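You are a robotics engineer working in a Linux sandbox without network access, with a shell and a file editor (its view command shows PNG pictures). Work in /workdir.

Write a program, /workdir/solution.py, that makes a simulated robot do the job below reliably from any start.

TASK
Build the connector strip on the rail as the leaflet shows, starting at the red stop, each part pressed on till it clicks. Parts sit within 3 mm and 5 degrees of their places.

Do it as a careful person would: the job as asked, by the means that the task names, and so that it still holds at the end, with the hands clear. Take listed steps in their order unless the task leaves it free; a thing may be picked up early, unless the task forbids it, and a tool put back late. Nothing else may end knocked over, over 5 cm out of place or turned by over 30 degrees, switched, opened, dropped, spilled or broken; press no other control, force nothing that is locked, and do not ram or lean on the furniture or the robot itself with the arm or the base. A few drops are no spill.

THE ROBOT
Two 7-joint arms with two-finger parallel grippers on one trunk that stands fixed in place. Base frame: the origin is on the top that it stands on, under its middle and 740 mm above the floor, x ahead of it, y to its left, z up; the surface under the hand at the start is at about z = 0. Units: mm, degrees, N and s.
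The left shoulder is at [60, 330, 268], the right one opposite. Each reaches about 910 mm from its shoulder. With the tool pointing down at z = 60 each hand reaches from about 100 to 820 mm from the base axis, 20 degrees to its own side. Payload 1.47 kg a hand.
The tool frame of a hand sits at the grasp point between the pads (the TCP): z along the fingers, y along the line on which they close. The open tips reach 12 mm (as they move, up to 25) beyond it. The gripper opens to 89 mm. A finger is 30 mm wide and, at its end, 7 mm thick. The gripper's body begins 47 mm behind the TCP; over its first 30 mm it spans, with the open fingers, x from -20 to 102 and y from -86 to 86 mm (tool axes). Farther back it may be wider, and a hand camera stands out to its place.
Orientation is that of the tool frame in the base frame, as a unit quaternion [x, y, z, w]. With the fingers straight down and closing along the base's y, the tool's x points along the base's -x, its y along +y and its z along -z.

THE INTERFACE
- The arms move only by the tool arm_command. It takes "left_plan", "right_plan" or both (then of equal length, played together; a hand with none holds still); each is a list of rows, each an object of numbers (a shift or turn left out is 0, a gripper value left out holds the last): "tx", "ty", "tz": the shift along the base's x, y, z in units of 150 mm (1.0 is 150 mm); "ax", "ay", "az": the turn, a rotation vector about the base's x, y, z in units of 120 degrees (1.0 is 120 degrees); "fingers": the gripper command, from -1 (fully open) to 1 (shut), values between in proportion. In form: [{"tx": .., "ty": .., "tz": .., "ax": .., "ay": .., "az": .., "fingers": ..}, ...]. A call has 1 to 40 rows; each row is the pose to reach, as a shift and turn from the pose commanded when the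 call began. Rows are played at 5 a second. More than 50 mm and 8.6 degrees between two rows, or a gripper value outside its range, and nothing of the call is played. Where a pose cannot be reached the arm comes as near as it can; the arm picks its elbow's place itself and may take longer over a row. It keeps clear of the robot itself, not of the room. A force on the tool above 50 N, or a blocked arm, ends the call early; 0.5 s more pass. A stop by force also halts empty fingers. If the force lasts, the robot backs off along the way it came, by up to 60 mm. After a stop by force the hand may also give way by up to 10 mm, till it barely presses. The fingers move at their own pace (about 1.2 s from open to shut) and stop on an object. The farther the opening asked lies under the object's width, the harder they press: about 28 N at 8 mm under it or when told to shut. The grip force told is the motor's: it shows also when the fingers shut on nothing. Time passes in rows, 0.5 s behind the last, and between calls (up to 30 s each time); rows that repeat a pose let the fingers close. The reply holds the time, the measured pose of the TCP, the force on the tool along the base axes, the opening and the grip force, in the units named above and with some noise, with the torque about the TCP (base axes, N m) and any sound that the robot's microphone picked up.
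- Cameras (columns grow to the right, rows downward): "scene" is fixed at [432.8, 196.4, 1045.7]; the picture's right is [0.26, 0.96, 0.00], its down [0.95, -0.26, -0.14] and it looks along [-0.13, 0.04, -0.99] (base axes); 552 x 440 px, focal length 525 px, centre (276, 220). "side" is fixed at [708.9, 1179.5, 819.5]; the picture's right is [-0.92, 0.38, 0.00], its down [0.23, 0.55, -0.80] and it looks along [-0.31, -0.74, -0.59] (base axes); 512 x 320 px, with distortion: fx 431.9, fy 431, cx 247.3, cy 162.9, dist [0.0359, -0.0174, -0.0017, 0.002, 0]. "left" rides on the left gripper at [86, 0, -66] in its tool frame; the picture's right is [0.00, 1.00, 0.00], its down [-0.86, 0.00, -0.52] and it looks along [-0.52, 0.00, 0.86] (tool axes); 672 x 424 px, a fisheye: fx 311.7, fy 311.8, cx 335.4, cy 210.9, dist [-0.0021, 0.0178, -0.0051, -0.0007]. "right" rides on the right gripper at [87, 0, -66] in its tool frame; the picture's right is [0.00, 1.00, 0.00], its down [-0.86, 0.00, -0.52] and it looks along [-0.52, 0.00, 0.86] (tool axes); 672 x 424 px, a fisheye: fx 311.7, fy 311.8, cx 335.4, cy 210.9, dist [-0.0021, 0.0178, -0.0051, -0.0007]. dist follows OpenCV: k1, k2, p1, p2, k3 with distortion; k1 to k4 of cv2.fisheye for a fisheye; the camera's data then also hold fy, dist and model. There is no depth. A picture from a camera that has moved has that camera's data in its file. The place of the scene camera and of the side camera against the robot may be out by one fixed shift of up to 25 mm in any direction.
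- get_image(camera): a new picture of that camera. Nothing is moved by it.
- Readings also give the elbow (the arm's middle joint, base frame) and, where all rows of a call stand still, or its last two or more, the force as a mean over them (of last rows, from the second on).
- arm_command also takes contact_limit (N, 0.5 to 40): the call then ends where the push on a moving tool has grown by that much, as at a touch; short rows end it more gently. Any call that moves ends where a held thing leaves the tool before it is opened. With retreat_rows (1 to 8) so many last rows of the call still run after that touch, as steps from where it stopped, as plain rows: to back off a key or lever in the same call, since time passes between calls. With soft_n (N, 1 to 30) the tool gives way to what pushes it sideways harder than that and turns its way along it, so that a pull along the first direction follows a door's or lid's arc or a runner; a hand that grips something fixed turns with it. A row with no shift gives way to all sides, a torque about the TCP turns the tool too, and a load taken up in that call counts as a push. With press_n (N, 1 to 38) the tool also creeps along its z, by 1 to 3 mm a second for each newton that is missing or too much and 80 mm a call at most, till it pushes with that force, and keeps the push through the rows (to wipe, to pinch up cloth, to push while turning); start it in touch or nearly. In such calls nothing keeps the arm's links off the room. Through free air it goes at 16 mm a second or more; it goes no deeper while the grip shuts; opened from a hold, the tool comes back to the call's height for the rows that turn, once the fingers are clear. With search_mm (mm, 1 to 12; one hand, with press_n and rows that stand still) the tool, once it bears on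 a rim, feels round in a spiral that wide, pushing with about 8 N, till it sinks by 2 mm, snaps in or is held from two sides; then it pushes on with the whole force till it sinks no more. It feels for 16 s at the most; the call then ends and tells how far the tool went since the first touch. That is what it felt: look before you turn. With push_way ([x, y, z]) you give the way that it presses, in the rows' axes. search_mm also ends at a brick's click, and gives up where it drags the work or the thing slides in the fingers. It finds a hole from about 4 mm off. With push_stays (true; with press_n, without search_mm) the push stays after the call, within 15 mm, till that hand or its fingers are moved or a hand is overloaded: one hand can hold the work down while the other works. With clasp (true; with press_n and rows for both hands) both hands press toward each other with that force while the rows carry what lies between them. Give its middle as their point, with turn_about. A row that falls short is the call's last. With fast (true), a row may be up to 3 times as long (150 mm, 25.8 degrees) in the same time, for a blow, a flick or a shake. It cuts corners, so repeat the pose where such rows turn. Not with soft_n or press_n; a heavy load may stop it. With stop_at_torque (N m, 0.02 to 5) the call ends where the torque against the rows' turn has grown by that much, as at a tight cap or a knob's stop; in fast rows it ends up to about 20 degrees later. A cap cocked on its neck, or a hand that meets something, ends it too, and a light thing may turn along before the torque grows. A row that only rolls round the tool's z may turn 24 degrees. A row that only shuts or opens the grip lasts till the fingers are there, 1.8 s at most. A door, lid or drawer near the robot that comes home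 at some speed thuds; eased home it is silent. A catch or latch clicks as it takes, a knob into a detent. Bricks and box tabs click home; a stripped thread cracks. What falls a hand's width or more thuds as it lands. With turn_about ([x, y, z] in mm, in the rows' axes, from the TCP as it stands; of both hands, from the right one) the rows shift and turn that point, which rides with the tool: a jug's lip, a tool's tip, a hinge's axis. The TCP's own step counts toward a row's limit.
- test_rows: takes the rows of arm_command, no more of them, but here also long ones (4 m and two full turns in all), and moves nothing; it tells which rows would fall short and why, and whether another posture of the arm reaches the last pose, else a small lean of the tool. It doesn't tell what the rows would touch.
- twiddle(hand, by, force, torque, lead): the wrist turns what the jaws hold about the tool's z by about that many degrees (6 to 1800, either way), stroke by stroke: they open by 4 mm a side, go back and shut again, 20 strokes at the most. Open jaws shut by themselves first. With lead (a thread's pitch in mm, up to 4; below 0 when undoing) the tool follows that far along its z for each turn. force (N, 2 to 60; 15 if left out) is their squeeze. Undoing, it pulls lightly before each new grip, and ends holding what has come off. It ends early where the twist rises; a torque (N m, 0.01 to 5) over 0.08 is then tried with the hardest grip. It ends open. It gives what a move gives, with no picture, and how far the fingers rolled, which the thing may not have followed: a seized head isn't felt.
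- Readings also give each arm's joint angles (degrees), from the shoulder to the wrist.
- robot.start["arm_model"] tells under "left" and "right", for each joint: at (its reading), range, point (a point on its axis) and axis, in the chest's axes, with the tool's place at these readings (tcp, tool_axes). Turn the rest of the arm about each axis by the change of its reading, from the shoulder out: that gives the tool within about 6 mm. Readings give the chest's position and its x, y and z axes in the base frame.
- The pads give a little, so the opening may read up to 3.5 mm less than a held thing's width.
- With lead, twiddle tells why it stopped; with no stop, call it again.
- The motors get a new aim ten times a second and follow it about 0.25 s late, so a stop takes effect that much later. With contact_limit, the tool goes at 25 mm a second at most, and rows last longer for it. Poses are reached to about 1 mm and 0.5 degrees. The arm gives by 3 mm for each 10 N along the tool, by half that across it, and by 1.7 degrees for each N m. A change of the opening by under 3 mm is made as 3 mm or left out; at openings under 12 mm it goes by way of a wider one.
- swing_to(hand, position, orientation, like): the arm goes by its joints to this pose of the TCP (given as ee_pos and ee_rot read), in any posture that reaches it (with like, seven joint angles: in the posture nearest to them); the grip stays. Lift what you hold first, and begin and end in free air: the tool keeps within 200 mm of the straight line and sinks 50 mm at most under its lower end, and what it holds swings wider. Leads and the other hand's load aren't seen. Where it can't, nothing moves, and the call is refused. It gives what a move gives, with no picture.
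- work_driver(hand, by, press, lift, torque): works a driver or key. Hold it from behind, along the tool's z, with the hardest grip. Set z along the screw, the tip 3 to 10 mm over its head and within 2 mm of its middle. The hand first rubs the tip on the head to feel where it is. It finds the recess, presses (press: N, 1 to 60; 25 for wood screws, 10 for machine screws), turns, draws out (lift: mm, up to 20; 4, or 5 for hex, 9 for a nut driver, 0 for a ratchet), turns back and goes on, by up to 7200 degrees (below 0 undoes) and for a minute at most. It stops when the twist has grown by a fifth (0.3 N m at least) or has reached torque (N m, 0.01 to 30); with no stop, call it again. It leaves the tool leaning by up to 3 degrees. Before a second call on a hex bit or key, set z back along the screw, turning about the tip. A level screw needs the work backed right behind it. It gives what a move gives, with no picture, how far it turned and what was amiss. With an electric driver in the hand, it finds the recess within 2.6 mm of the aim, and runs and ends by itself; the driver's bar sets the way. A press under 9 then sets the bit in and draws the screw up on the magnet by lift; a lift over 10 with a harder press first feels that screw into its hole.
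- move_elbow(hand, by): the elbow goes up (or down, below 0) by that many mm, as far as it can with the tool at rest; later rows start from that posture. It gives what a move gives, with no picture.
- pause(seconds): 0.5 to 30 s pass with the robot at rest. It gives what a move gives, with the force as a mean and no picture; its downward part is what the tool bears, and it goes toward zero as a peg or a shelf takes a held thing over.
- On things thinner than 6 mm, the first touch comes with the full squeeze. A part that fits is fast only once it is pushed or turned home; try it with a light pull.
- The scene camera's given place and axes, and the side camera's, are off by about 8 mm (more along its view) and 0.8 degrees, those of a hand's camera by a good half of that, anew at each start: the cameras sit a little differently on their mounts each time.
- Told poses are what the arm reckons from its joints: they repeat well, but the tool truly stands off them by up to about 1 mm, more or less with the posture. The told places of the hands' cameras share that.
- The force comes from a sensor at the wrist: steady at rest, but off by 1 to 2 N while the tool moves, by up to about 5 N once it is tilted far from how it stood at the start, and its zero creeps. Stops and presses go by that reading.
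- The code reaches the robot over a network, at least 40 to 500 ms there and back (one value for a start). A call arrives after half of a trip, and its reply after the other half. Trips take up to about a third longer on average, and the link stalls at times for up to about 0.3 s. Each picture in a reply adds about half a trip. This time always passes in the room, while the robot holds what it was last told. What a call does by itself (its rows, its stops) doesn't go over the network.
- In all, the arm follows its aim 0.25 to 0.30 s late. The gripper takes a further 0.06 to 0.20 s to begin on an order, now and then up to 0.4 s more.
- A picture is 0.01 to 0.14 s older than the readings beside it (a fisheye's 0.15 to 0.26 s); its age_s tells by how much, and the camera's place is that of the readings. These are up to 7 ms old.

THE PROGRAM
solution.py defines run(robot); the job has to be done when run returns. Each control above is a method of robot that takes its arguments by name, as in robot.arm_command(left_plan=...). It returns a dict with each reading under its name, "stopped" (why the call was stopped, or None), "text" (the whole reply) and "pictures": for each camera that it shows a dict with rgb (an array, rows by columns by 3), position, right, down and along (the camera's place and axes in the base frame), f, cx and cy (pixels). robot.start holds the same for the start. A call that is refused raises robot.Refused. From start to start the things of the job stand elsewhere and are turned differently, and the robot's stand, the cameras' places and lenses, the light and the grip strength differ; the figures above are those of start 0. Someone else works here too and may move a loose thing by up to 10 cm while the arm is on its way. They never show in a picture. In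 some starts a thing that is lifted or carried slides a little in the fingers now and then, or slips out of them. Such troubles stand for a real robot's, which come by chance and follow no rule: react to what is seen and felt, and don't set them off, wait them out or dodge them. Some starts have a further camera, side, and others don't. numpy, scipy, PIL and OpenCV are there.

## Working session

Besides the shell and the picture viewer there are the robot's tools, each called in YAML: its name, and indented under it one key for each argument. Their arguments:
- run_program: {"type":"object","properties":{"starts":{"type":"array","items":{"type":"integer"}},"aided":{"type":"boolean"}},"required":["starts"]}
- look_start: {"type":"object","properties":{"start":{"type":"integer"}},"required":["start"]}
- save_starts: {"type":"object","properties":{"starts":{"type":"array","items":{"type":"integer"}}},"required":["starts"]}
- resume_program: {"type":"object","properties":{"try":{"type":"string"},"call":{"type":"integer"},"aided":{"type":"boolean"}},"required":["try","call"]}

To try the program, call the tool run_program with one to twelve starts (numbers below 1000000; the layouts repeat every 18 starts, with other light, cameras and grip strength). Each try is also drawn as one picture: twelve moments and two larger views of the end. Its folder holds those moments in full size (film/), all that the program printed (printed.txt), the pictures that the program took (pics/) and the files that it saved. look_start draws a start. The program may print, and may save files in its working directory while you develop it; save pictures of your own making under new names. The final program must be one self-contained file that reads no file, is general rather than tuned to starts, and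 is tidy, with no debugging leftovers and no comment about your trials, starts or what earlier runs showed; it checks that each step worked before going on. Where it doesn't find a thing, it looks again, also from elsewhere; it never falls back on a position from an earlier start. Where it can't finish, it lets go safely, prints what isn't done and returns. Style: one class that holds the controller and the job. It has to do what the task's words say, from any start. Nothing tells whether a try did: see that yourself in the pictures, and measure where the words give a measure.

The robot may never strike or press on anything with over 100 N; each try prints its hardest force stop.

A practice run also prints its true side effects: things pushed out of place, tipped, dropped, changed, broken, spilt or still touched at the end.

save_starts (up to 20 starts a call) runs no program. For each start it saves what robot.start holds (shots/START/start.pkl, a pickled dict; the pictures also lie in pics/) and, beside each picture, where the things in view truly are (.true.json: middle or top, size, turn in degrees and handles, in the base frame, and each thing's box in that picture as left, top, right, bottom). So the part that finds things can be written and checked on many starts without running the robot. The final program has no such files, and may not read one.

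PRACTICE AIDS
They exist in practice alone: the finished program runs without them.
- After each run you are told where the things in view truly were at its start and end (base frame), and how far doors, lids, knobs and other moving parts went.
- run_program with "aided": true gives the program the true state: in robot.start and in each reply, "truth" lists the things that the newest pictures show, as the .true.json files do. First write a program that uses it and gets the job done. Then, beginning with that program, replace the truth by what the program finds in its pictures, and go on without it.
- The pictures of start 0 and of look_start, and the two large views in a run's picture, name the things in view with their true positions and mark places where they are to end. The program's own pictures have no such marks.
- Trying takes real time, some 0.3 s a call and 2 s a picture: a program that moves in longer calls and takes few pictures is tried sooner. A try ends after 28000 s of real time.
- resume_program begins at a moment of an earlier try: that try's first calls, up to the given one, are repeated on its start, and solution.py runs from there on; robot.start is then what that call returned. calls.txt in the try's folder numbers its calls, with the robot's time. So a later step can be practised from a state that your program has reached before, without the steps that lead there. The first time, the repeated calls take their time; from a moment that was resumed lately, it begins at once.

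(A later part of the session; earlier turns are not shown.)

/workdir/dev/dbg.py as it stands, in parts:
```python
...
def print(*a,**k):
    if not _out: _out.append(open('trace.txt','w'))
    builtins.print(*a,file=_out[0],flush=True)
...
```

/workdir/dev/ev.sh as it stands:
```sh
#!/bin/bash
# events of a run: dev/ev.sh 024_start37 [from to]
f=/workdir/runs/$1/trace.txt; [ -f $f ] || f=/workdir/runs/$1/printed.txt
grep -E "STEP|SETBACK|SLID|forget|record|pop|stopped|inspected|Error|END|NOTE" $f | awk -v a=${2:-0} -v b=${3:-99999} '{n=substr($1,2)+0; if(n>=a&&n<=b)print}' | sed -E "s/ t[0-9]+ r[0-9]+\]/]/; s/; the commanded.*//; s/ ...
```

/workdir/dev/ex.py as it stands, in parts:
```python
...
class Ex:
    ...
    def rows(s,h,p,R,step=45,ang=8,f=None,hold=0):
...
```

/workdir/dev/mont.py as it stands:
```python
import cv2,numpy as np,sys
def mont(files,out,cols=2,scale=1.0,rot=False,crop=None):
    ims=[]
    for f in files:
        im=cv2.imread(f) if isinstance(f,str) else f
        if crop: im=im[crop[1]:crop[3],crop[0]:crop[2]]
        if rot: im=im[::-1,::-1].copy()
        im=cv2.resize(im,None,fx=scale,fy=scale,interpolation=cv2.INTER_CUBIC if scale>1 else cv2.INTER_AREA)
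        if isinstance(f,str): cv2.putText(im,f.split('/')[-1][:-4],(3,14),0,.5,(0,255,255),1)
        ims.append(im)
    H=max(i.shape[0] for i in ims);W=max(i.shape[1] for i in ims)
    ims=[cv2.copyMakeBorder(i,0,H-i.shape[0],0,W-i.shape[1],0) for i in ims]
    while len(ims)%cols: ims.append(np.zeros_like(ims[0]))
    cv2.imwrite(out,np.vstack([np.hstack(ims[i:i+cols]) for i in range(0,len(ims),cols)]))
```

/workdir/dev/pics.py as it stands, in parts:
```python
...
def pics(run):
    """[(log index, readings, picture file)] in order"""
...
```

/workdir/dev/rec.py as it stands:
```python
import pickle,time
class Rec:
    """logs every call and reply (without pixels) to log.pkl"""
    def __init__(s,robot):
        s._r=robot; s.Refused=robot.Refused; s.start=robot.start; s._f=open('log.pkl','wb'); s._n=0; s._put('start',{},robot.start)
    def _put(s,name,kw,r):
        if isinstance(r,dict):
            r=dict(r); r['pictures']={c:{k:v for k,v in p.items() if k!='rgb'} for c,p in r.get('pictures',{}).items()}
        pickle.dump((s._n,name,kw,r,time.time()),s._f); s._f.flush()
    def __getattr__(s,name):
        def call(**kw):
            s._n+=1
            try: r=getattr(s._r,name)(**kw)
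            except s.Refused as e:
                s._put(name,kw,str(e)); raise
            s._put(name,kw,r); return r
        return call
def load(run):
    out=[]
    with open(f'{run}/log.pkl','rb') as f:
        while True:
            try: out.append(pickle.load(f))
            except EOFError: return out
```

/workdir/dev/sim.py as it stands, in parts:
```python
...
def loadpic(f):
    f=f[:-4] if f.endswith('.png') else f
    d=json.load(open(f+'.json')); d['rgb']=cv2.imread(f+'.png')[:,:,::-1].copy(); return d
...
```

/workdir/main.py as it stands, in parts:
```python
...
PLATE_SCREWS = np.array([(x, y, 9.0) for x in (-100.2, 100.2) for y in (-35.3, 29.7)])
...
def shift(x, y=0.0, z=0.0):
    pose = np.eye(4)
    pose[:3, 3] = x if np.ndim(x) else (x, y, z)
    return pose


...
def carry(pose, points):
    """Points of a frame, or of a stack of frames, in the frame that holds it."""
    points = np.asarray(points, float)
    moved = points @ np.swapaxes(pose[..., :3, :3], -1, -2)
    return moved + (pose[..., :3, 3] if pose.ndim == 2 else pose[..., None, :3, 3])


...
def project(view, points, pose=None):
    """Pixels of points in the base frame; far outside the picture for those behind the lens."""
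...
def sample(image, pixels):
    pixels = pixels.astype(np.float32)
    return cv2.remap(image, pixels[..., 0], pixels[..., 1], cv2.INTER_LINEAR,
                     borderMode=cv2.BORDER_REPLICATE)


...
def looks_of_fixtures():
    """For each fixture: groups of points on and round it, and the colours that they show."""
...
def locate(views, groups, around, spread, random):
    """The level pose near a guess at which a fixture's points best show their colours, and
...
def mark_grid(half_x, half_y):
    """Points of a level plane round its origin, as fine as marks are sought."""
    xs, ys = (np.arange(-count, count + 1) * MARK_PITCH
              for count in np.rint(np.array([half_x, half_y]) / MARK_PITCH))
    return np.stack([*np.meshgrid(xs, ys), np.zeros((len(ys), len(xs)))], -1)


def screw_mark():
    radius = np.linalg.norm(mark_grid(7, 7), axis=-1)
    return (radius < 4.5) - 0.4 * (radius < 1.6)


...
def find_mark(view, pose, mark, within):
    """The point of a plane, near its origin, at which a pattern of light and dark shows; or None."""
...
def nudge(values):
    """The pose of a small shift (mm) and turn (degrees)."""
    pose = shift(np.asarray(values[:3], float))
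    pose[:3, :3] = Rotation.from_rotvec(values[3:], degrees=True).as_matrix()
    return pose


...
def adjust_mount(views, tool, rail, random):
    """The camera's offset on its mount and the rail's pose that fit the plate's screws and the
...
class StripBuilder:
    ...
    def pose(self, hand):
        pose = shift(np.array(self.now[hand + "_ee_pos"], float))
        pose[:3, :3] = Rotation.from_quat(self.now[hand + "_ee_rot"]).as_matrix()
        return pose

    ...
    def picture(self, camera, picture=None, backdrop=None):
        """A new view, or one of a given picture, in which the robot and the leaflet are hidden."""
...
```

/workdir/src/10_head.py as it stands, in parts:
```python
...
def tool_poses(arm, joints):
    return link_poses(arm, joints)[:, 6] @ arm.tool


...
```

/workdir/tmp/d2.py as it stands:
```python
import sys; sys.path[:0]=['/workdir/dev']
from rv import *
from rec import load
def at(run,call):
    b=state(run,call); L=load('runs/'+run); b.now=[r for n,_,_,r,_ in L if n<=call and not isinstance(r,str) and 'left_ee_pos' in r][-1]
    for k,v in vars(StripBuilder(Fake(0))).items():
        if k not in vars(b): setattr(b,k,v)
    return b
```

```bash
cd /workdir; echo 106; dev/ev.sh 029_start106; tail -12 runs/029_start106/trace.txt | cut -c1-200; echo 104; dev/ev.sh 029_start104 | grep -vE "STEP [0-9] "; for s in 102 103 107; do echo $s; dev/ev.sh 029_start$s | grep -E "SETBACK|NOTE"; done
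```

```text
106
[43] NOTE inspect blue bridge [237 258 4] mark 0.86
[58] inspected fit000 blue bridge [236.3 256.3 6.4] up [ 0.01 0.96 -0.29] mark 0.82 err [-0.7 0.3 -0.6]
[59] record blue bridge [236 256 8] mark 0.82 reach 150
[59] NOTE inspect partition plate [272 61 31] mark 0.86
[72] record partition plate [266 65 34] mark 0.71 reach 150
[72] STEP 0 end clamp stand left 30>60 [629 328 6] [606 354 0]
[118] SETBACK the left hand's camera could not be checked on the rail's screws
[120] STEP 0 end clamp stand left 30>60 [629 328 6] [349 136 0]
[165] SETBACK the left hand's camera could not be checked on the rail's screws
[167] STEP 0 end clamp stand left 30>60 [629 328 6] [371 137 0]
[217] SETBACK the left hand's camera could not be checked on the rail's screws
RuntimeError: the left hand's camera could not be checked on the rail's screws
[217] END 0
  File "/workdir/dev/dbg.py", line 80, in go
    try: s.build()
         ~~~~~~~^^
  File "/workdir/main.py", line 2224, in build
    self.report(trouble)
    ~~~~~~~~~~~^^^^^^^^^
  File "/workdir/dev/dbg.py", line 72, in report
    if s.nset>=s.LIMIT or s.last[-3:]==s.last[-1:]*3 and 'slipped' not in str(e): raise KeyboardInterrupt
                                                                                  ^^^^^^^^^^^^^^^^^^^^^^^
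KeyboardInterrupt

[217 t350 r367] END 0
104
[79] NOTE inspect marker tag [ 241 -176 6] mark 0.88
[94] inspected fit000 marker tag [ 240.2 -174.6 7.8] up [ 0.02 0.97 -0.23] mark 0.84 err [-0.8 -0.6 -1.2]
[95] record marker tag [ 240 -175 9] mark 0.84 reach 150
[147] forget notice end clamp [ 373 -275 6]
[258] NOTE inspect red bridge [ 191 -285 4] mark 0.72
[273] inspected fit015 red bridge [ 192.4 -285 3.3] up [-0 -1 -0.03] mark 0.88 err [-0.6 -1 -0.7]
[274] record red bridge [ 192 -285 4] mark 0.88 reach 150
[277] forget notice red bridge [ 192 -285 4]
[277] record end clamp [ 372 -275 6] mark 0.89 reach 319
[277] record red bridge [ 142 -242 4] mark 0.82 reach 365
[309] arm_command ['stopped in row 7 (right hand): the held thing left the tool
[309] SETBACK the part slipped out of the fingers
[315] NOTE inspect phase [207 125 7] mark 0.58
[327] inspected fit020 phase [202.3 122.1 14.7] up [ 0.3 -0.95 -0.08] mark 0.83 err [-0.7 -0.9 -1.3]
[328] record phase [202 122 16] mark 0.83 reach 150
[328] NOTE inspect neutral [165 95 7] mark 0.98
[341] inspected fit021 neutral [163.8 94.3 6.1] up [-0.01 1 -0.01] mark 0.80 err [-1.2 -0.7 -1.9]
[342] record neutral [164 94 8] mark 0.80 reach 150
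[457] arm_command ['stopped in row 5 (right hand): the held thing left the tool
[457] SETBACK the part slipped out of the fingers
[462] record phase [337 53 25] mark 0.91 reach 346
[474] arm_command ['stopped in row 7 (right hand): the held thing left the tool
[474] SETBACK the part slipped out of the fingers
[479] record phase [409 -41 27] mark 0.92 reach 309
[509] forget notice end clamp [ 372 -275 6]
[539] record end clamp [ 372 -275 6] mark 0.80 reach 380
[615] SETBACK the feet did not go over the rail
[628] record partition plate [383 -70 2] mark 0.96 reach 317
[632] forget notice end clamp [ 372 -275 6]
[645] record end clamp [ 373 -273 6] mark 0.90 reach 222
[707] swing_to ['stopped (right hand): the held thing left the tool
[707] SETBACK the part slipped out of the fingers
[712] record neutral [243 105 8] mark 0.97 reach 327
[1036] record blue bridge [ 359 -368 4] mark 0.74 reach 350
[1052] NOTE inspect blue bridge [ 359 -368 4] mark 0.74
[1065] inspected fit078 blue bridge [ 360.5 -370.9 2.5] up [ 0 -1 -0.07] mark 0.86 err [ 0.5 1.1 -1.5]
[1066] record blue bridge [ 361 -371 5] mark 0.86 reach 150
[1104] STEP 10 red bridge lay left 30>30 [ 145 -239 4] [307 -18 4]
[1130] SETBACK the fingers touched something on their way down
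[1132] STEP 10 red bridge lay left 30>30 [ 144 -240 4] [254 90 4]
[1144] SETBACK the fingers touched something on their way down
[1146] STEP 10 red bridge lay left 45>45 [ 144 -240 4] [388 -1 4]
[1155] SETBACK the fingers touched something on their way down
in() if self.popped else self.advance()
RuntimeError: the fingers touched something on their way down
[1155] END 10
102
[38] NOTE inspect partition plate [306 85 28] mark 0.79
[379] NOTE inspect red bridge [397 85 4] mark 0.70
[421] SETBACK the part touched something on its way down
[1076] NOTE doubts []
103
[59] NOTE inspect earth [ 260 -216 7] mark 0.73
[73] NOTE rescue red bridge [156 360 4] up [ 0 1 -0]
[396] SETBACK the part slipped out of the fingers
[590] SETBACK the part slipped out of the fingers
[636] SETBACK the part slipped out of the fingers
[681] SETBACK the part slipped out of the fingers
[1232] NOTE doubts []
107
[61] NOTE inspect phase [307 216 7] mark 0.72
[74] NOTE inspect red bridge [330 321 4] mark 0.71
[88] NOTE inspect partition plate [296 93 31] mark 0.81
[293] SETBACK the part slipped out of the fingers
[297] NOTE inspect neutral [383 126 8] mark 0.93
[311] NOTE inspect phase [374 171 8] mark 0.76
[730] SETBACK the part slipped out of the fingers
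[780] NOTE rescue earth [ 59 165 8] up [-0 1 -0]
[792] SETBACK the part slipped out of the fingers
[841] SETBACK the part slipped out of the fingers
[1272] NOTE doubts []
```

```bash
cd /workdir && sed -n '/^\[1104/,$p' runs/029_start104/trace.txt | cut -c1-220 | head -40; sed -n '1118,1156p' runs/029_start104/calls.txt | cut -c1-200; cat dev/pv.py
```

```text
[1104 t1916 r2071] STEP 10 red bridge lay left 30>30 [ 145. -239.    4.] [307. -18.   4.]
   fit082 err [-1.  -0.  -1.1] was [-0.9 -0.  -1.8] fit_resting red bridge d [-0.1  0.   0.6] rv [ 0.  -0.1  0. ] sup 0.68
   fit083 err [-1.1 -0.  -0.8] was [-1.  -0.  -1.1] fit_resting red bridge d [-0.1 -0.   0.3] rv [0.  0.1 0. ] sup 0.70
[1130 t1959 r2105] arm_command ["left hand out of reach, approached as far as the arm can: row 3 (row 3: the arm would meet the robot's body; s"]
[1130 t1959 r2105] SETBACK the fingers touched something on their way down
[1132 t1965 r2109] STEP 10 red bridge lay left 30>30 [ 144. -240.    4.] [254.  90.   4.]
   fit084 err [-1.2 -0.  -0.9] was [-1.1 -0.  -0.8] fit_resting red bridge d [-0.1 -0.  -0. ] rv [ 0.  -0.1  0. ] sup 0.79
   fit085 err [-1.1 -0.  -0.8] was [-1.2 -0.  -0.9] fit_resting red bridge d [ 0.  -0.   0.1] rv [0. 0. 0.] sup 0.72
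[1144 t1982 r2124] arm_command ["left hand out of reach, approached as far as the arm can: row 3 (row 3: the arm would meet the robot's body; s"]
[1144 t1982 r2124] SETBACK the fingers touched something on their way down
[1146 t1988 r2129] STEP 10 red bridge lay left 45>45 [ 144. -240.    4.] [388.  -1.   4.]
   fit086 err [-0.9 -0.  -0.4] was [-1.1 -0.  -0.8] fit_resting red bridge d [0.2 0.  0.4] rv [ 0. -0.  0.] sup 0.69
   fit087 err [-1.2 -0.  -0.4] was [-0.9 -0.  -0.4] fit_resting red bridge d [-0.3 -0.   0. ] rv [ 0. -0.  0.] sup 0.75
[1155 t2002 r2141] arm_command ["left hand out of reach, approached as far as the arm can: row 3 (row 3: the arm would meet the robot's body; s"]
[1155 t2002 r2141] SETBACK the fingers touched something on their way down
in() if self.popped else self.advance()
                                           ~~~~~~~~~~~~^^
  File "/workdir/main.py", line 2163, in advance
    if any(self.carry_out(part, self.plan(part, self.done)) for part in parts):
       ~~~^^^^^^^^^^^^^^^^^^^^^^^^^^^^^^^^^^^^^^^^^^^^^^^^^^^^^^^^^^^^^^^^^^^^
  File "/workdir/main.py", line 2163, in <genexpr>
    if any(self.carry_out(part, self.plan(part, self.done)) for part in parts):
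           ~~~~~~~~~~~~~~^^^^^^^^^^^^^^^^^^^^^^^^^^^^^^^^^^
  File "/workdir/dev/dbg.py", line 44, in carry_out
    return super().carry_out(part,options)
           ~~~~~~~~~~~~~~~~~^^^^^^^^^^^^^^
  File "/workdir/main.py", line 2122, in carry_out
    if self.pick(part, option.pick):
       ~~~~~~~~~^^^^^^^^^^^^^^^^^^^
  File "/workdir/main.py", line 1863, in pick
    raise Setback("the fingers touched something on their way down")
RuntimeError: the fingers touched something on their way down

During handling of the above exception, another exception occurred:

Traceback (most recent call last):
  File "/workdir/dev/dbg.py", line 80, in go
    try: s.build()
         ~~~~~~~^^
  File "/workdir/main.py", line 2224, in build
1118 1954.2 s pause
1119 1954.5 s get_image
1120 1956.2 s arm_command
1121 1957.4 s arm_command
1122 1958.8 s arm_command
1123 1962.6 s arm_command
1124 1964.6 s arm_command
1125 1967.6 s arm_command
1126 1969.2 s swing_to
1127 1973.0 s arm_command
1128 1974.7 s swing_to
1129 1976.0 s pause
1130 1976.3 s get_image
1131 1978.3 s arm_command
1132 1979.5 s pause
1133 1979.8 s get_image
1134 1981.8 s arm_command
1135 1985.5 s arm_command
1136 1987.5 s arm_command
1137 1990.6 s arm_command
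1138 1992.9 s swing_to
1139 1994.8 s swing_to
1140 1996.1 s pause
1141 1996.4 s get_image
1142 1998.5 s arm_command
1143 1999.8 s pause
1144 2000.0 s get_image
1145 2001.9 s arm_command
"""python dev/pv.py RUN scale crop(x0,y0,x1,y1|-) calls... : the pictures taken at or before these printed call numbers"""
import sys; sys.path[:0]=['/workdir/dev']
from rv import *
from mont import mont
run=rundir(sys.argv[1] if '_' in sys.argv[1] else int(sys.argv[1])); P=pics(run)
from rec import load
base=int(os.environ.get('BASE',0)) if (os:=__import__('os')) else 0
F=[[p for p in P if p[0]+base<=int(c)][-1][2] for c in sys.argv[4:]]
crop=None if sys.argv[3]=='-' else tuple(map(int,sys.argv[3].split(',')))
s=float(sys.argv[2]); w=(crop[2]-crop[0] if crop else 672)*s
mont(F,'/workdir/tmp/a.png',min(len(F),int(1500//w)),s,crop=crop)
```

```bash
cd /workdir && cat dev/pics.py; sed -n '72,120p' runs/029_start106/calls.txt | cut -c1-120 | grep -n get_image; head -30 runs/029_start106/trace.txt | cut -c1-200
```

```text
import glob
from rec import load
def pics(run):
    """[(log index, readings, picture file)] in order"""
    L=load(run); F=sorted((f for f in glob.glob(run+'/pics/*.png') if '/000_' not in f),key=lambda f:int(f.split('/')[-1].split('_')[0])); out=[]; now=L[0][3]
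    G=[]
    for n,name,kw,r,t in L:
        if name=='get_image': G.append((n,now))
        elif not isinstance(r,str): now=r
    return [(n,now,f) for (n,now),f in zip(G[::-1],F[::-1])][::-1]
1:72 110.7 s get_image
8:79 125.5 s get_image
11:82 128.2 s get_image
14:85 132.2 s get_image
17:88 136.6 s get_image
20:91 140.7 s get_image
25:96 149.1 s get_image
28:99 153.7 s get_image
32:103 162.4 s get_image
40:111 180.1 s get_image
43:114 184.7 s get_image
47:118 191.7 s get_image
   locate (400, 600, 180) [284.5 222.4   0. ] rv[  -0.    -0.  -134.7] 0.88
   locate (300, 160, 40) [505.2  76.1   0. ] rv[  -0.    -0.  -137.5] 0.95
   locate (60, 60, 10) [273.2 214.    0. ] rv[  -0.    -0.  -136.5] 0.73
[28 t40 r40] 7 calibrated right [-0.4  3.1 -6.9] rv[ 0.1  0.2 -0.1] rail [278.8 215.3  -0.1] rv[  -0.   -0. -135.]
   locate (300, 250, 90) [206.7   6.7  -0.1] rv[  -0.    -0.  -135.8] 0.96
[43 t62 r73] NOTE inspect blue bridge [237. 258.   4.] mark 0.86
[58] inspected fit000 blue bridge [236.3 256.3   6.4] up [ 0.01  0.96 -0.29] mark 0.82 err [-0.7  0.3 -0.6]
[59 t89 r104]    record blue bridge [236. 256.   8.] mark 0.82 reach 150
[59 t89 r104] NOTE inspect partition plate [272.  61.  31.] mark 0.86
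   fit001 err [ 0.5  0.2 -0.1] was [ 0.7 -1.2 -0.1] fit_resting partition plate d [-0.2  1.5 -0. ] rv [ 0.   0.  -1.1] sup 0.71
[72 t111 r128]    record partition plate [266.  65.  34.] mark 0.71 reach 150
[72 t111 r129] STEP 0 end clamp stand left 30>60 [629. 328.   6.] [606. 354.   0.]
[118 t192 r209] SETBACK the left hand's camera could not be checked on the rail's screws
[120 t198 r215] STEP 0 end clamp stand left 30>60 [629. 328.   6.] [349. 136.   0.]
[165 t268 r290] SETBACK the left hand's camera could not be checked on the rail's screws
[167 t275 r295] STEP 0 end clamp stand left 30>60 [629. 328.   6.] [371. 137.   0.]
[217 t350 r367] SETBACK the left hand's camera could not be checked on the rail's screws
main.py", line 2163, in <genexpr>
    if any(self.carry_out(part, self.plan(part, self.done)) for part in parts):
           ~~~~~~~~~~~~~~^^^^^^^^^^^^^^^^^^^^^^^^^^^^^^^^^^
  File "/workdir/dev/dbg.py", line 44, in carry_out
    return super().carry_out(part,options)
           ~~~~~~~~~~~~~~~~~^^^^^^^^^^^^^^
  File "/workdir/main.py", line 2122, in carry_out
    if self.pick(part, option.pick):
       ~~~~~~~~~^^^^^^^^^^^^^^^^^^^
  File "/workdir/main.py", line 1847, in pick
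    self.use(hand)
    ~~~~~~~~^^^^^^
  File "/workdir/main.py", line 1279, in use
```

```bash
cd /workdir && python dev/pv.py 029_start106 0.55 - 79 82 85 88 91 96 99 103 111 114 118 && python - <<'E'
import sys; sys.path[:0]=['/workdir/dev']
from rec import load
L=load('runs/029_start104')
for n,name,kw,r,t in L:
    if n in (1127,1128,1129,1130,1144,1155) and not isinstance(r,str) and 'left_ee_pos' in r:
        print(n,name,r['left_ee_pos'],r['left_joint angles'],r['left_elbow'],r['right_joint angles'],[l for l in r['text'].split('\n') if 'reach' in l])
E
```

```text
1128 arm_command [138.9, -235.6, 67.4] [85.8, 24.3, 2.5, 121.4, -90.9, 31.2, 126.2] [69.9, 162.0, 513.9] [-145.1, 10.2, -5.5, 84.8, 0.9, 85.1, -0.5] []
1129 arm_command [139.0, -235.3, 67.1] [85.7, 24.2, 2.3, 121.6, -92.0, 30.7, 127.6] [70.9, 162.9, 513.9] [-145.1, 10.2, -5.5, 84.8, 0.9, 85.1, -0.5] []
1130 arm_command [138.7, -234.9, 57.7] [85.9, 25.5, 2.2, 121.3, -94.2, 30.9, 129.3] [69.9, 157.0, 510.2] [-145.1, 10.2, -5.5, 84.8, 0.9, 85.1, -0.5] ["left hand out of reach, approached as far as the arm can: row 3 (row 3: the arm would meet the robot's body; short by 5.0 mm and 0.0 degrees)"]
1144 arm_command [138.5, -235.0, 57.6] [55.5, 30.4, 36.1, 121.9, -101.6, 44.3, 127.0] [138.9, 160.3, 499.1] [-145.1, 10.2, -5.5, 84.8, 0.9, 85.1, -0.5] ["left hand out of reach, approached as far as the arm can: row 3 (row 3: the arm would meet the robot's body; short by 5.0 mm and 0.0 degrees)"]
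1155 arm_command [138.0, -234.9, 60.0] [27.4, 56.9, 72.0, 124.0, -115.9, 72.9, 117.4] [262.9, 169.0, 413.9] [-145.1, 10.2, -5.5, 84.8, 0.9, 85.1, -0.5] ["left hand out of reach, approached as far as the arm can: row 3 (row 3: the arm would meet the robot's body; short by 6.0 mm and 0.0 degrees)"]
```

View /workdir/tmp/a.png

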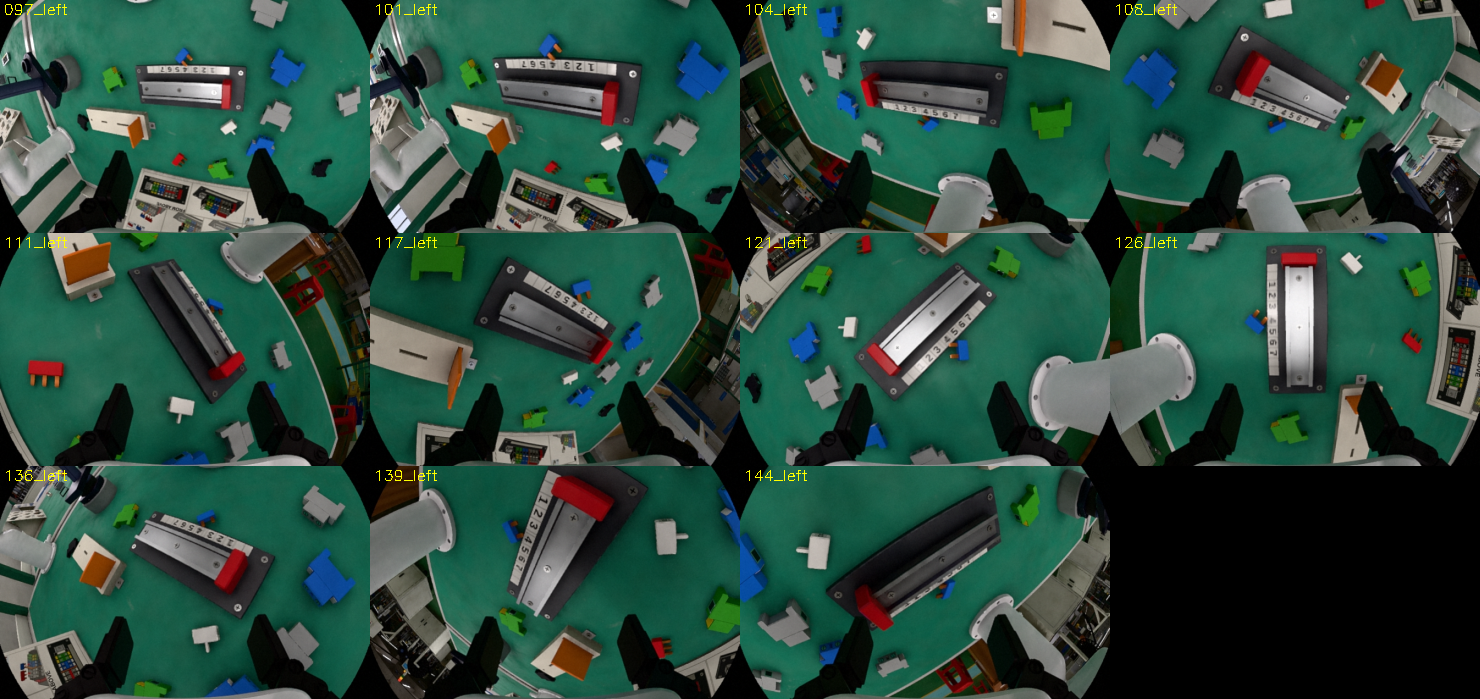

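```bash
cd /workdir && cat > tmp/c1.py <<'E'
import sys; sys.path[:0]=["/workdir/tmp"]
from d2 import *
import main
run='029_start106'; b=at(run,72)
P=pics('runs/'+run)
def V(lo,hi):
    out=[]
    for n,now,f in P:
        if lo<=n<=hi: b.now=now; out.append(b.picture('left',loadpic(f)))
    return out
for lo,hi in((79,118),(121,165)):
  views=V(lo,hi); print(len(views))
  mount,rail,count,miss=adjust_mount(views,b.pose('left'),b.rail,b.random); print(count,miss,mount[:3,3],Rotation.from_matrix(mount[:3,:3]).as_rotvec(degrees=True),rail[:3,3])
  tiles=[]
  for v in views:
    g,m=locate([v],looks_of_fixtures()['rail'],b.rail,(25,25,5),b.random)
    row=[];sc=[]
    for s in PLATE_SCREWS:
        grid=carry(g@shift(s),mark_grid(16,16)); im=sample(v.rgb,project(v,grid))
        mt=cv2.matchTemplate(im[...,0].copy(),cv2.GaussianBlur(screw_mark().astype(np.float32),(0,0),2),cv2.TM_CCOEFF_NORMED); sc.append(mt.max())
        row.append(np.clip(im[::-1,:,::-1]*2,0,255).astype(np.uint8))
    print(round(m,2),(np.linalg.inv(b.rail)@g)[:3,3].round(1),np.round(sc,2)); tiles.append(np.vstack(row))
  cv2.imwrite('tmp/a.png',np.hstack(tiles)); break
E
python tmp/c1.py
```

```text
11
25 1.75618677490101 [-3.38  0.69 -7.13] [ 0.53 -0.11  0.7 ] [280.53 216.91  -1.05]
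0.88 [-6.6  0.7  0. ] [0.98 0.98 0.95 0.63]
0.84 [-2.9  0.6  0. ] [0.95 0.93 0.98 0.64]
0.87 [-0.4  0.5  0. ] [0.53 0.84 0.93 0.91]
0.92 [ 5.3 -1.5  0. ] [0.9  0.95 0.94 0.97]
0.87 [-1.8  0.7  0. ] [0.48 0.92 0.6  0.91]
0.87 [-9.7  4.4  0. ] [0.72 0.43 0.96 0.94]
0.88 [ 4.1 -6.8  0. ] [0.93 0.87 0.93 0.7 ]
0.9 [4.4 6.  0. ] [0.81 0.54 0.93 0.96]
0.87 [-2.3  0.2  0. ] [0.94 0.94 0.98 0.93]
0.85 [-2.6  5.4  0. ] [0.29 0.53 0.9  0.96]
0.85 [ 3.6 -5.6  0. ] [0.49 0.92 0.66 0.85]
```

View /workdir/tmp/a.png

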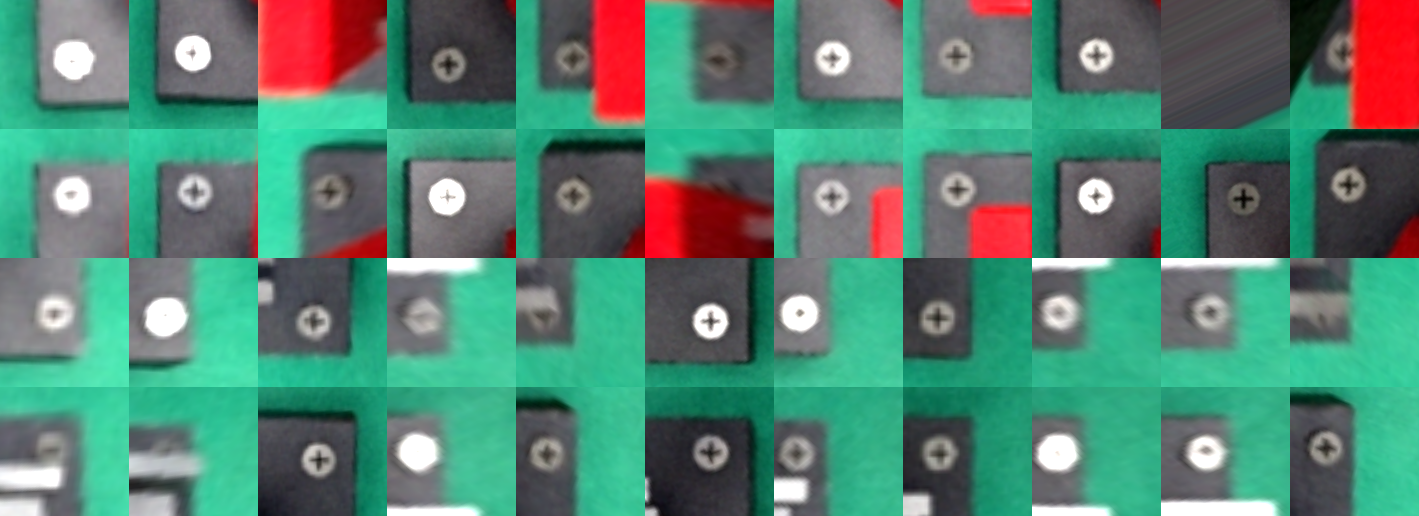

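```bash
cd /workdir && cat > tmp/c2.py <<'E'
import sys; sys.path[:0]=["/workdir/tmp"]
from d2 import *
import main
run=sys.argv[1]; hand=sys.argv[2]; lo,hi=map(int,sys.argv[3:5]); b=at(run,max(lo,72)); b.mounts={}
P=pics('runs/'+run); views=[]; nows=[]
for n,now,f in P:
    if lo<=n<=hi and hand in f: b.now=now; views.append(b.picture(hand,loadpic(f))); nows.append(now); pic=loadpic(f)
print({k:v for k,v in pic.items() if k!='rgb'})
seen=[]
for i,v in enumerate(views):
    g,m=locate([v],looks_of_fixtures()['rail'],b.rail,(25,25,5),b.random)
    for a,s in enumerate(PLATE_SCREWS):
        p=find_mark(v,g@shift(s),screw_mark(),9)
        if p is not None: seen.append((i,a,project(v,p)))
def model(x,mode):
    mount=nudge(x[:6]); plate=b.rail@nudge(np.r_[x[6:9],0,0,x[9]]); S=carry(plate,PLATE_SCREWS); rows=[]
    for i,a,px in seen:
        v=views[i]; w=Record(**vars(v))
        if mode>0: w.focal=v.focal*(1+x[10]/100); w.centre=v.centre+x[11:13]
        if mode>1: w.dist=v.dist+np.r_[x[13]/100,np.zeros(len(v.dist)-1)]
        rows.append(project(w,S[a],v.told@mount)-px)
    return np.concatenate(rows+[x[:6]/(20,20,20,4,4,4),[plate[2,3]],x[10:]/50])
for mode in(0,1,2):
    r=least_squares(model,np.zeros(14),args=(mode,),loss='cauchy'); e=r.fun[:2*len(seen)].reshape(-1,2)
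    print(mode,r.x.round(2),np.minimum(np.linalg.norm(e,axis=1),3).mean().round(2))
    if mode==0:
        for i in range(len(views)): print('  ',i,np.round(nows[i][hand+'_joint angles']),[(a,tuple(e[k].round(1).tolist())) for k,(j,a,_) in enumerate(seen) if j==i])
E
python tmp/c2.py 029_start106 left 79 118
```

```text
{'position': [376.1, 158.3, 152.1], 'right': [-0.8472, -0.3261, 0.4193], 'down': [-0.0489, 0.8339, 0.5498], 'along': [-0.5289, 0.4454, -0.7225], 'f': 311.7, 'cx': 335.4, 'cy': 210.9, 'fy': 311.8, 'dist': [-0.0021, 0.0178, -0.0051, -0.0007], 'model': 'fisheye', 'age_s': 0.185}
0 [-2.49 -2.56 -6.82 -0.23 -0.22  0.29 -2.13  0.28 -1.13  0.29  0.    0.    0.    0.  ] 1.71
   0 [  1. -29.   1. 142.  10.  82. 131.] [(0, (-1.2, 0.0)), (1, (-0.7, -0.1)), (2, (-0.6, 0.8))]
   1 [ -3. -21.   0. 152.  21.  66. 116.] [(0, (-0.6, 0.2)), (1, (-0.0, 0.1)), (2, (-0.2, 1.4))]
   2 [ 60. -31.   2. 161. -24.  64.  26.] [(1, (4.1, 2.3)), (2, (0.3, 2.4)), (3, (-0.1, 3.5))]
   3 [ -5. -28.  -1. 159.  24.  64. -30.] [(0, (0.2, -0.8)), (1, (-0.7, -0.3)), (2, (2.3, -1.1)), (3, (2.6, -0.7))]
   4 [ -11.   41.   35.   97.   -8.  100. -129.] [(1, (0.2, -1.3)), (3, (0.9, -0.8))]
   5 [  58.  -23.    1.  155.  -22.   66. -119.] [(0, (0.7, -5.0)), (2, (-0.3, -4.3)), (3, (0.7, -4.4))]
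   6 [ -27.  -29.   -2.  166.   35.   68. -139.] [(0, (-2.5, -0.6)), (1, (-2.2, -0.3))]
   7 [ 60. -41.  -1. 166. -24.  62. 117.] [(0, (-4.4, 2.7)), (2, (-3.3, 0.1)), (3, (-4.0, 0.0))]
   8 [ 34.  36. -34. 104.  25. 101. 148.] [(0, (1.2, 1.4)), (1, (1.0, 1.6)), (2, (0.2, 0.7)), (3, (0.2, 0.9))]
   9 [ 26.  -2.  -3. 141.   8.  66.  88.] [(2, (-0.1, -0.3)), (3, (-0.3, -0.4))]
   10 [ 15.  -6.  -2. 145.   9.  65. -63.] [(1, (0.3, 0.8)), (3, (-0.1, -0.2))]
1 [ -1.42  -2.11 -12.26  -0.09   2.63   0.29  -2.13   0.47  -1.45   0.41   2.39  16.84  -0.23   0.  ] 1.64
2 [ -1.85  -2.04 -15.73   0.72   2.12   0.25  -2.12   0.29  -1.57   0.41   2.95  13.74  -4.27   4.86] 1.64
```

```bash
cd /workdir && cat >> tmp/c2.py <<'E'
arm=b.arms[hand]; J=np.radians([n[hand+'_joint angles'] for n in nows]); T0=tool_poses(arm,J)
def model2(x):
    mount=nudge(x[:6]); plate=b.rail@nudge(np.r_[x[6:9],0,0,x[9]]); S=carry(plate,PLATE_SCREWS); rows=[]
    D=tool_poses(arm,J+np.radians(x[10:17]))@np.linalg.inv(T0)
    for i,a,px in seen: v=views[i]; rows.append(project(v,S[a],D[i]@v.told@mount)-px)
    return np.concatenate(rows+[x[:6]/(20,20,20,4,4,4),[plate[2,3]],x[10:]/1.0])
r=least_squares(model2,np.zeros(17),loss='cauchy'); e=r.fun[:2*len(seen)].reshape(-1,2)
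print('joint offsets',r.x.round(2),np.minimum(np.linalg.norm(e,axis=1),3).mean().round(2))
for i in range(len(views)): print('  ',i,[(a,tuple(e[k].round(1).tolist())) for k,(j,a,_) in enumerate(seen) if j==i])
E
python tmp/c2.py 029_start106 left 79 118 | tail -12;  python tmp/c2.py 029_start106 left 121 165 | tail -26; python tmp/c2.py 029_start106 right 8 28 | tail -19
```

```text
joint offsets [-4.44 -0.99 -7.27  0.13  0.16  0.64 -1.72  0.66 -0.2   0.36 -0.   -0.01 -0.44  0.09  0.39  0.06 -0.02] 0.2
   0 [(0, (-0.0, 0.0)), (1, (0.1, -0.1)), (2, (0.2, 0.1))]
   1 [(0, (0.1, 0.3)), (1, (0.0, -0.1)), (2, (-0.1, 0.2))]
   2 [(1, (0.1, -0.0)), (2, (-0.1, -0.2)), (3, (-0.1, 0.1))]
   3 [(0, (-0.1, -0.2)), (1, (-0.0, 0.0)), (2, (0.2, 0.0)), (3, (0.2, 0.4))]
   4 [(1, (-0.1, 0.1)), (3, (-0.1, -0.2))]
   5 [(0, (-0.3, 0.0)), (2, (-0.2, -0.1)), (3, (0.0, -0.2))]
   6 [(0, (-0.1, -0.1)), (1, (0.3, -0.1))]
   7 [(0, (0.0, 0.2)), (2, (0.1, -0.1)), (3, (-0.0, -0.1))]
   8 [(0, (0.1, -0.0)), (1, (0.1, -0.3)), (2, (-0.1, -0.2)), (3, (-0.2, -0.3))]
   9 [(2, (0.1, 0.2)), (3, (0.1, 0.3))]
   10 [(1, (-0.1, 0.3)), (3, (-0.2, 0.2))]
0 [-5.51 -0.87 -6.37  0.33  0.48  0.34 -2.82  0.85 -1.2   0.14  0.    0.    0.    0.  ] 1.66
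   0 [ 13. -19.  -0. 135.  12.  78. -63.] [(0, (-0.3, -0.4)), (1, (-0.2, -0.6)), (2, (0.2, -0.6)), (3, (0.6, -0.1))]
   1 [ 13.  -6.   1. 145.   9.  65. -63.] [(1, (-1.4, 0.2)), (3, (-0.6, 0.2))]
   2 [  68.   -5.    4.  146.  -28.   74. -144.] [(0, (-1.4, -2.6))]
   3 [-14.  21.  32. 115.   0.  87. 133.] [(0, (1.2, -0.7)), (1, (1.4, -1.6)), (2, (-0.2, 0.3)), (3, (-0.2, 0.4))]
   4 [ 60. -40.  -1. 166. -24.  62. 117.] [(0, (-2.8, 2.9)), (2, (-2.9, 0.9)), (3, (-3.5, 0.4))]
   5 [  54.  -38.  -70.  152.   -5.   63. -138.] [(0, (-0.3, -0.8)), (1, (0.1, -0.9))]
   6 [ -5. -28.  -1. 159.  24.  64. -29.] [(0, (-0.2, -2.5)), (1, (0.2, -2.5)), (2, (1.0, -0.4)), (3, (1.4, -0.2))]
   7 [ 61. -31.   2. 161. -24.  64.  26.] [(1, (2.9, 2.2)), (2, (-0.6, 2.4)), (3, (-0.4, 3.3))]
   8 [  5. -50.   1. 170.  18.  60.  86.] [(0, (0.2, 2.1)), (1, (-0.6, 1.8)), (2, (0.1, 2.4))]
   9 [  22.  -14.   -2.  152.    3.   57. -114.] [(1, (0.6, -0.5))]
   10 [ -10.   41.   35.   97.   -9.  101. -129.] [(1, (0.8, 0.6)), (3, (1.4, 0.4))]
1 [-6.09 -0.61 -7.32 -0.56 -0.75  0.27 -2.86  0.81 -1.16  0.17  0.33 -7.26  5.1   0.  ] 1.63
2 [ -5.54  -2.57 -18.34   1.86   0.18   0.61  -3.03   0.58  -1.21  -0.14   2.41  -1.73  -9.92  12.76] 1.42
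joint offsets [-4.65 -1.39 -7.32  0.05  0.21  0.63 -1.78  0.8   0.01  0.39 -0.   -0.06 -0.44  0.09  0.39  0.07 -0.  ] 0.23
   0 [(0, (0.0, 0.2)), (1, (0.1, 0.1)), (2, (-0.0, -0.6)), (3, (0.2, 0.0))]
   1 [(1, (-0.1, 0.1)), (3, (-0.1, -0.1))]
   2 [(0, (0.0, 0.3))]
   3 [(0, (0.2, 0.0)), (1, (0.0, -0.1)), (2, (-0.1, 0.1)), (3, (-0.2, 0.0))]
   4 [(0, (0.2, 0.2)), (2, (0.3, 0.2)), (3, (-0.1, -0.1))]
   5 [(0, (-0.2, 0.1)), (1, (0.2, -0.2))]
   6 [(0, (-0.1, -0.1)), (1, (-0.2, -0.0)), (2, (0.0, -0.1)), (3, (0.1, 0.2))]
   7 [(1, (0.1, -0.0)), (2, (-0.4, 0.1)), (3, (-0.0, 0.2))]
   8 [(0, (0.2, -0.1)), (1, (-0.2, -0.1)), (2, (-0.1, 0.3))]
   9 [(1, (0.0, -0.5))]
   10 [(1, (0.0, -0.1)), (3, (0.0, -0.3))]
{'position': [271.9, 139.9, 226.7], 'right': [0.7053, 0.6745, 0.2184], 'down': [0.6986, -0.7137, -0.052], 'along': [0.1207, 0.1892, -0.9745], 'f': 311.7, 'cx': 335.4, 'cy': 210.9, 'fy': 311.8, 'dist': [-0.0021, 0.0178, -0.0051, -0.0007], 'model': 'fisheye', 'age_s': 0.211}
0 [-1.43  1.85 -6.62 -0.14  0.36 -0.02 -0.03 -0.04 -0.19 -0.01  0.    0.    0.    0.  ] 0.23
   0 [  72.   14.    0.   98.   -3.   65. -137.] [(2, (-0.1, -0.1)), (3, (-0.1, -0.2))]
   1 [  67.   28.    1.   90.    1.   64. -143.] [(0, (-0.4, 0.1))]
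   2 [62. 46.  1. 62.  7. 85. 32.] [(0, (-0.5, 0.0)), (2, (-0.0, 0.1)), (3, (-0.2, 0.3))]
   3 [ 57.  50.  -2.  56.  20.  90. 123.] [(1, (0.1, -0.1)), (3, (-0.1, 0.1))]
   4 [ 79.   8.   4. 133. -70.  33. 112.] [(0, (0.4, -0.1)), (2, (0.3, -0.1)), (3, (0.0, 0.1))]
   5 [ 59.  39.   3.  74.  10.  77. -74.] [(0, (0.1, -0.1)), (1, (-0.2, -0.3)), (2, (-0.1, -0.0))]
   6 [  52.   12.    1.  126.   57.   39. -130.] [(1, (0.3, 0.2)), (2, (0.2, 0.0)), (3, (0.2, 0.0))]
1 [-1.34  1.59 -5.9   0.03  0.45 -0.02 -0.03 -0.02 -0.14 -0.01 -0.3   0.58 -1.27  0.  ] 0.22
2 [-1.47  1.56 -5.44 -0.27  0.45 -0.11 -0.06 -0.03 -0.15  0.08 -0.21  0.3   0.19 -1.23] 0.21
joint offsets [-1.54  1.65 -6.77 -0.2   0.35  0.09 -0.3   0.28  0.07 -0.17 -0.   -0.   -0.06 -0.02  0.06  0.01 -0.01] 0.14
   0 [(2, (-0.1, 0.0)), (3, (-0.1, -0.0))]
   1 [(0, (-0.3, 0.0))]
   2 [(0, (-0.2, -0.1)), (2, (0.1, -0.0)), (3, (-0.0, 0.1))]
   3 [(1, (0.2, -0.1)), (3, (-0.0, 0.0))]
   4 [(0, (-0.0, 0.0)), (2, (0.1, 0.1)), (3, (-0.1, 0.1))]
   5 [(0, (0.3, 0.1)), (1, (-0.1, -0.2)), (2, (-0.0, 0.1))]
   6 [(1, (0.1, -0.1)), (2, (0.0, -0.0)), (3, (0.1, -0.1))]
```

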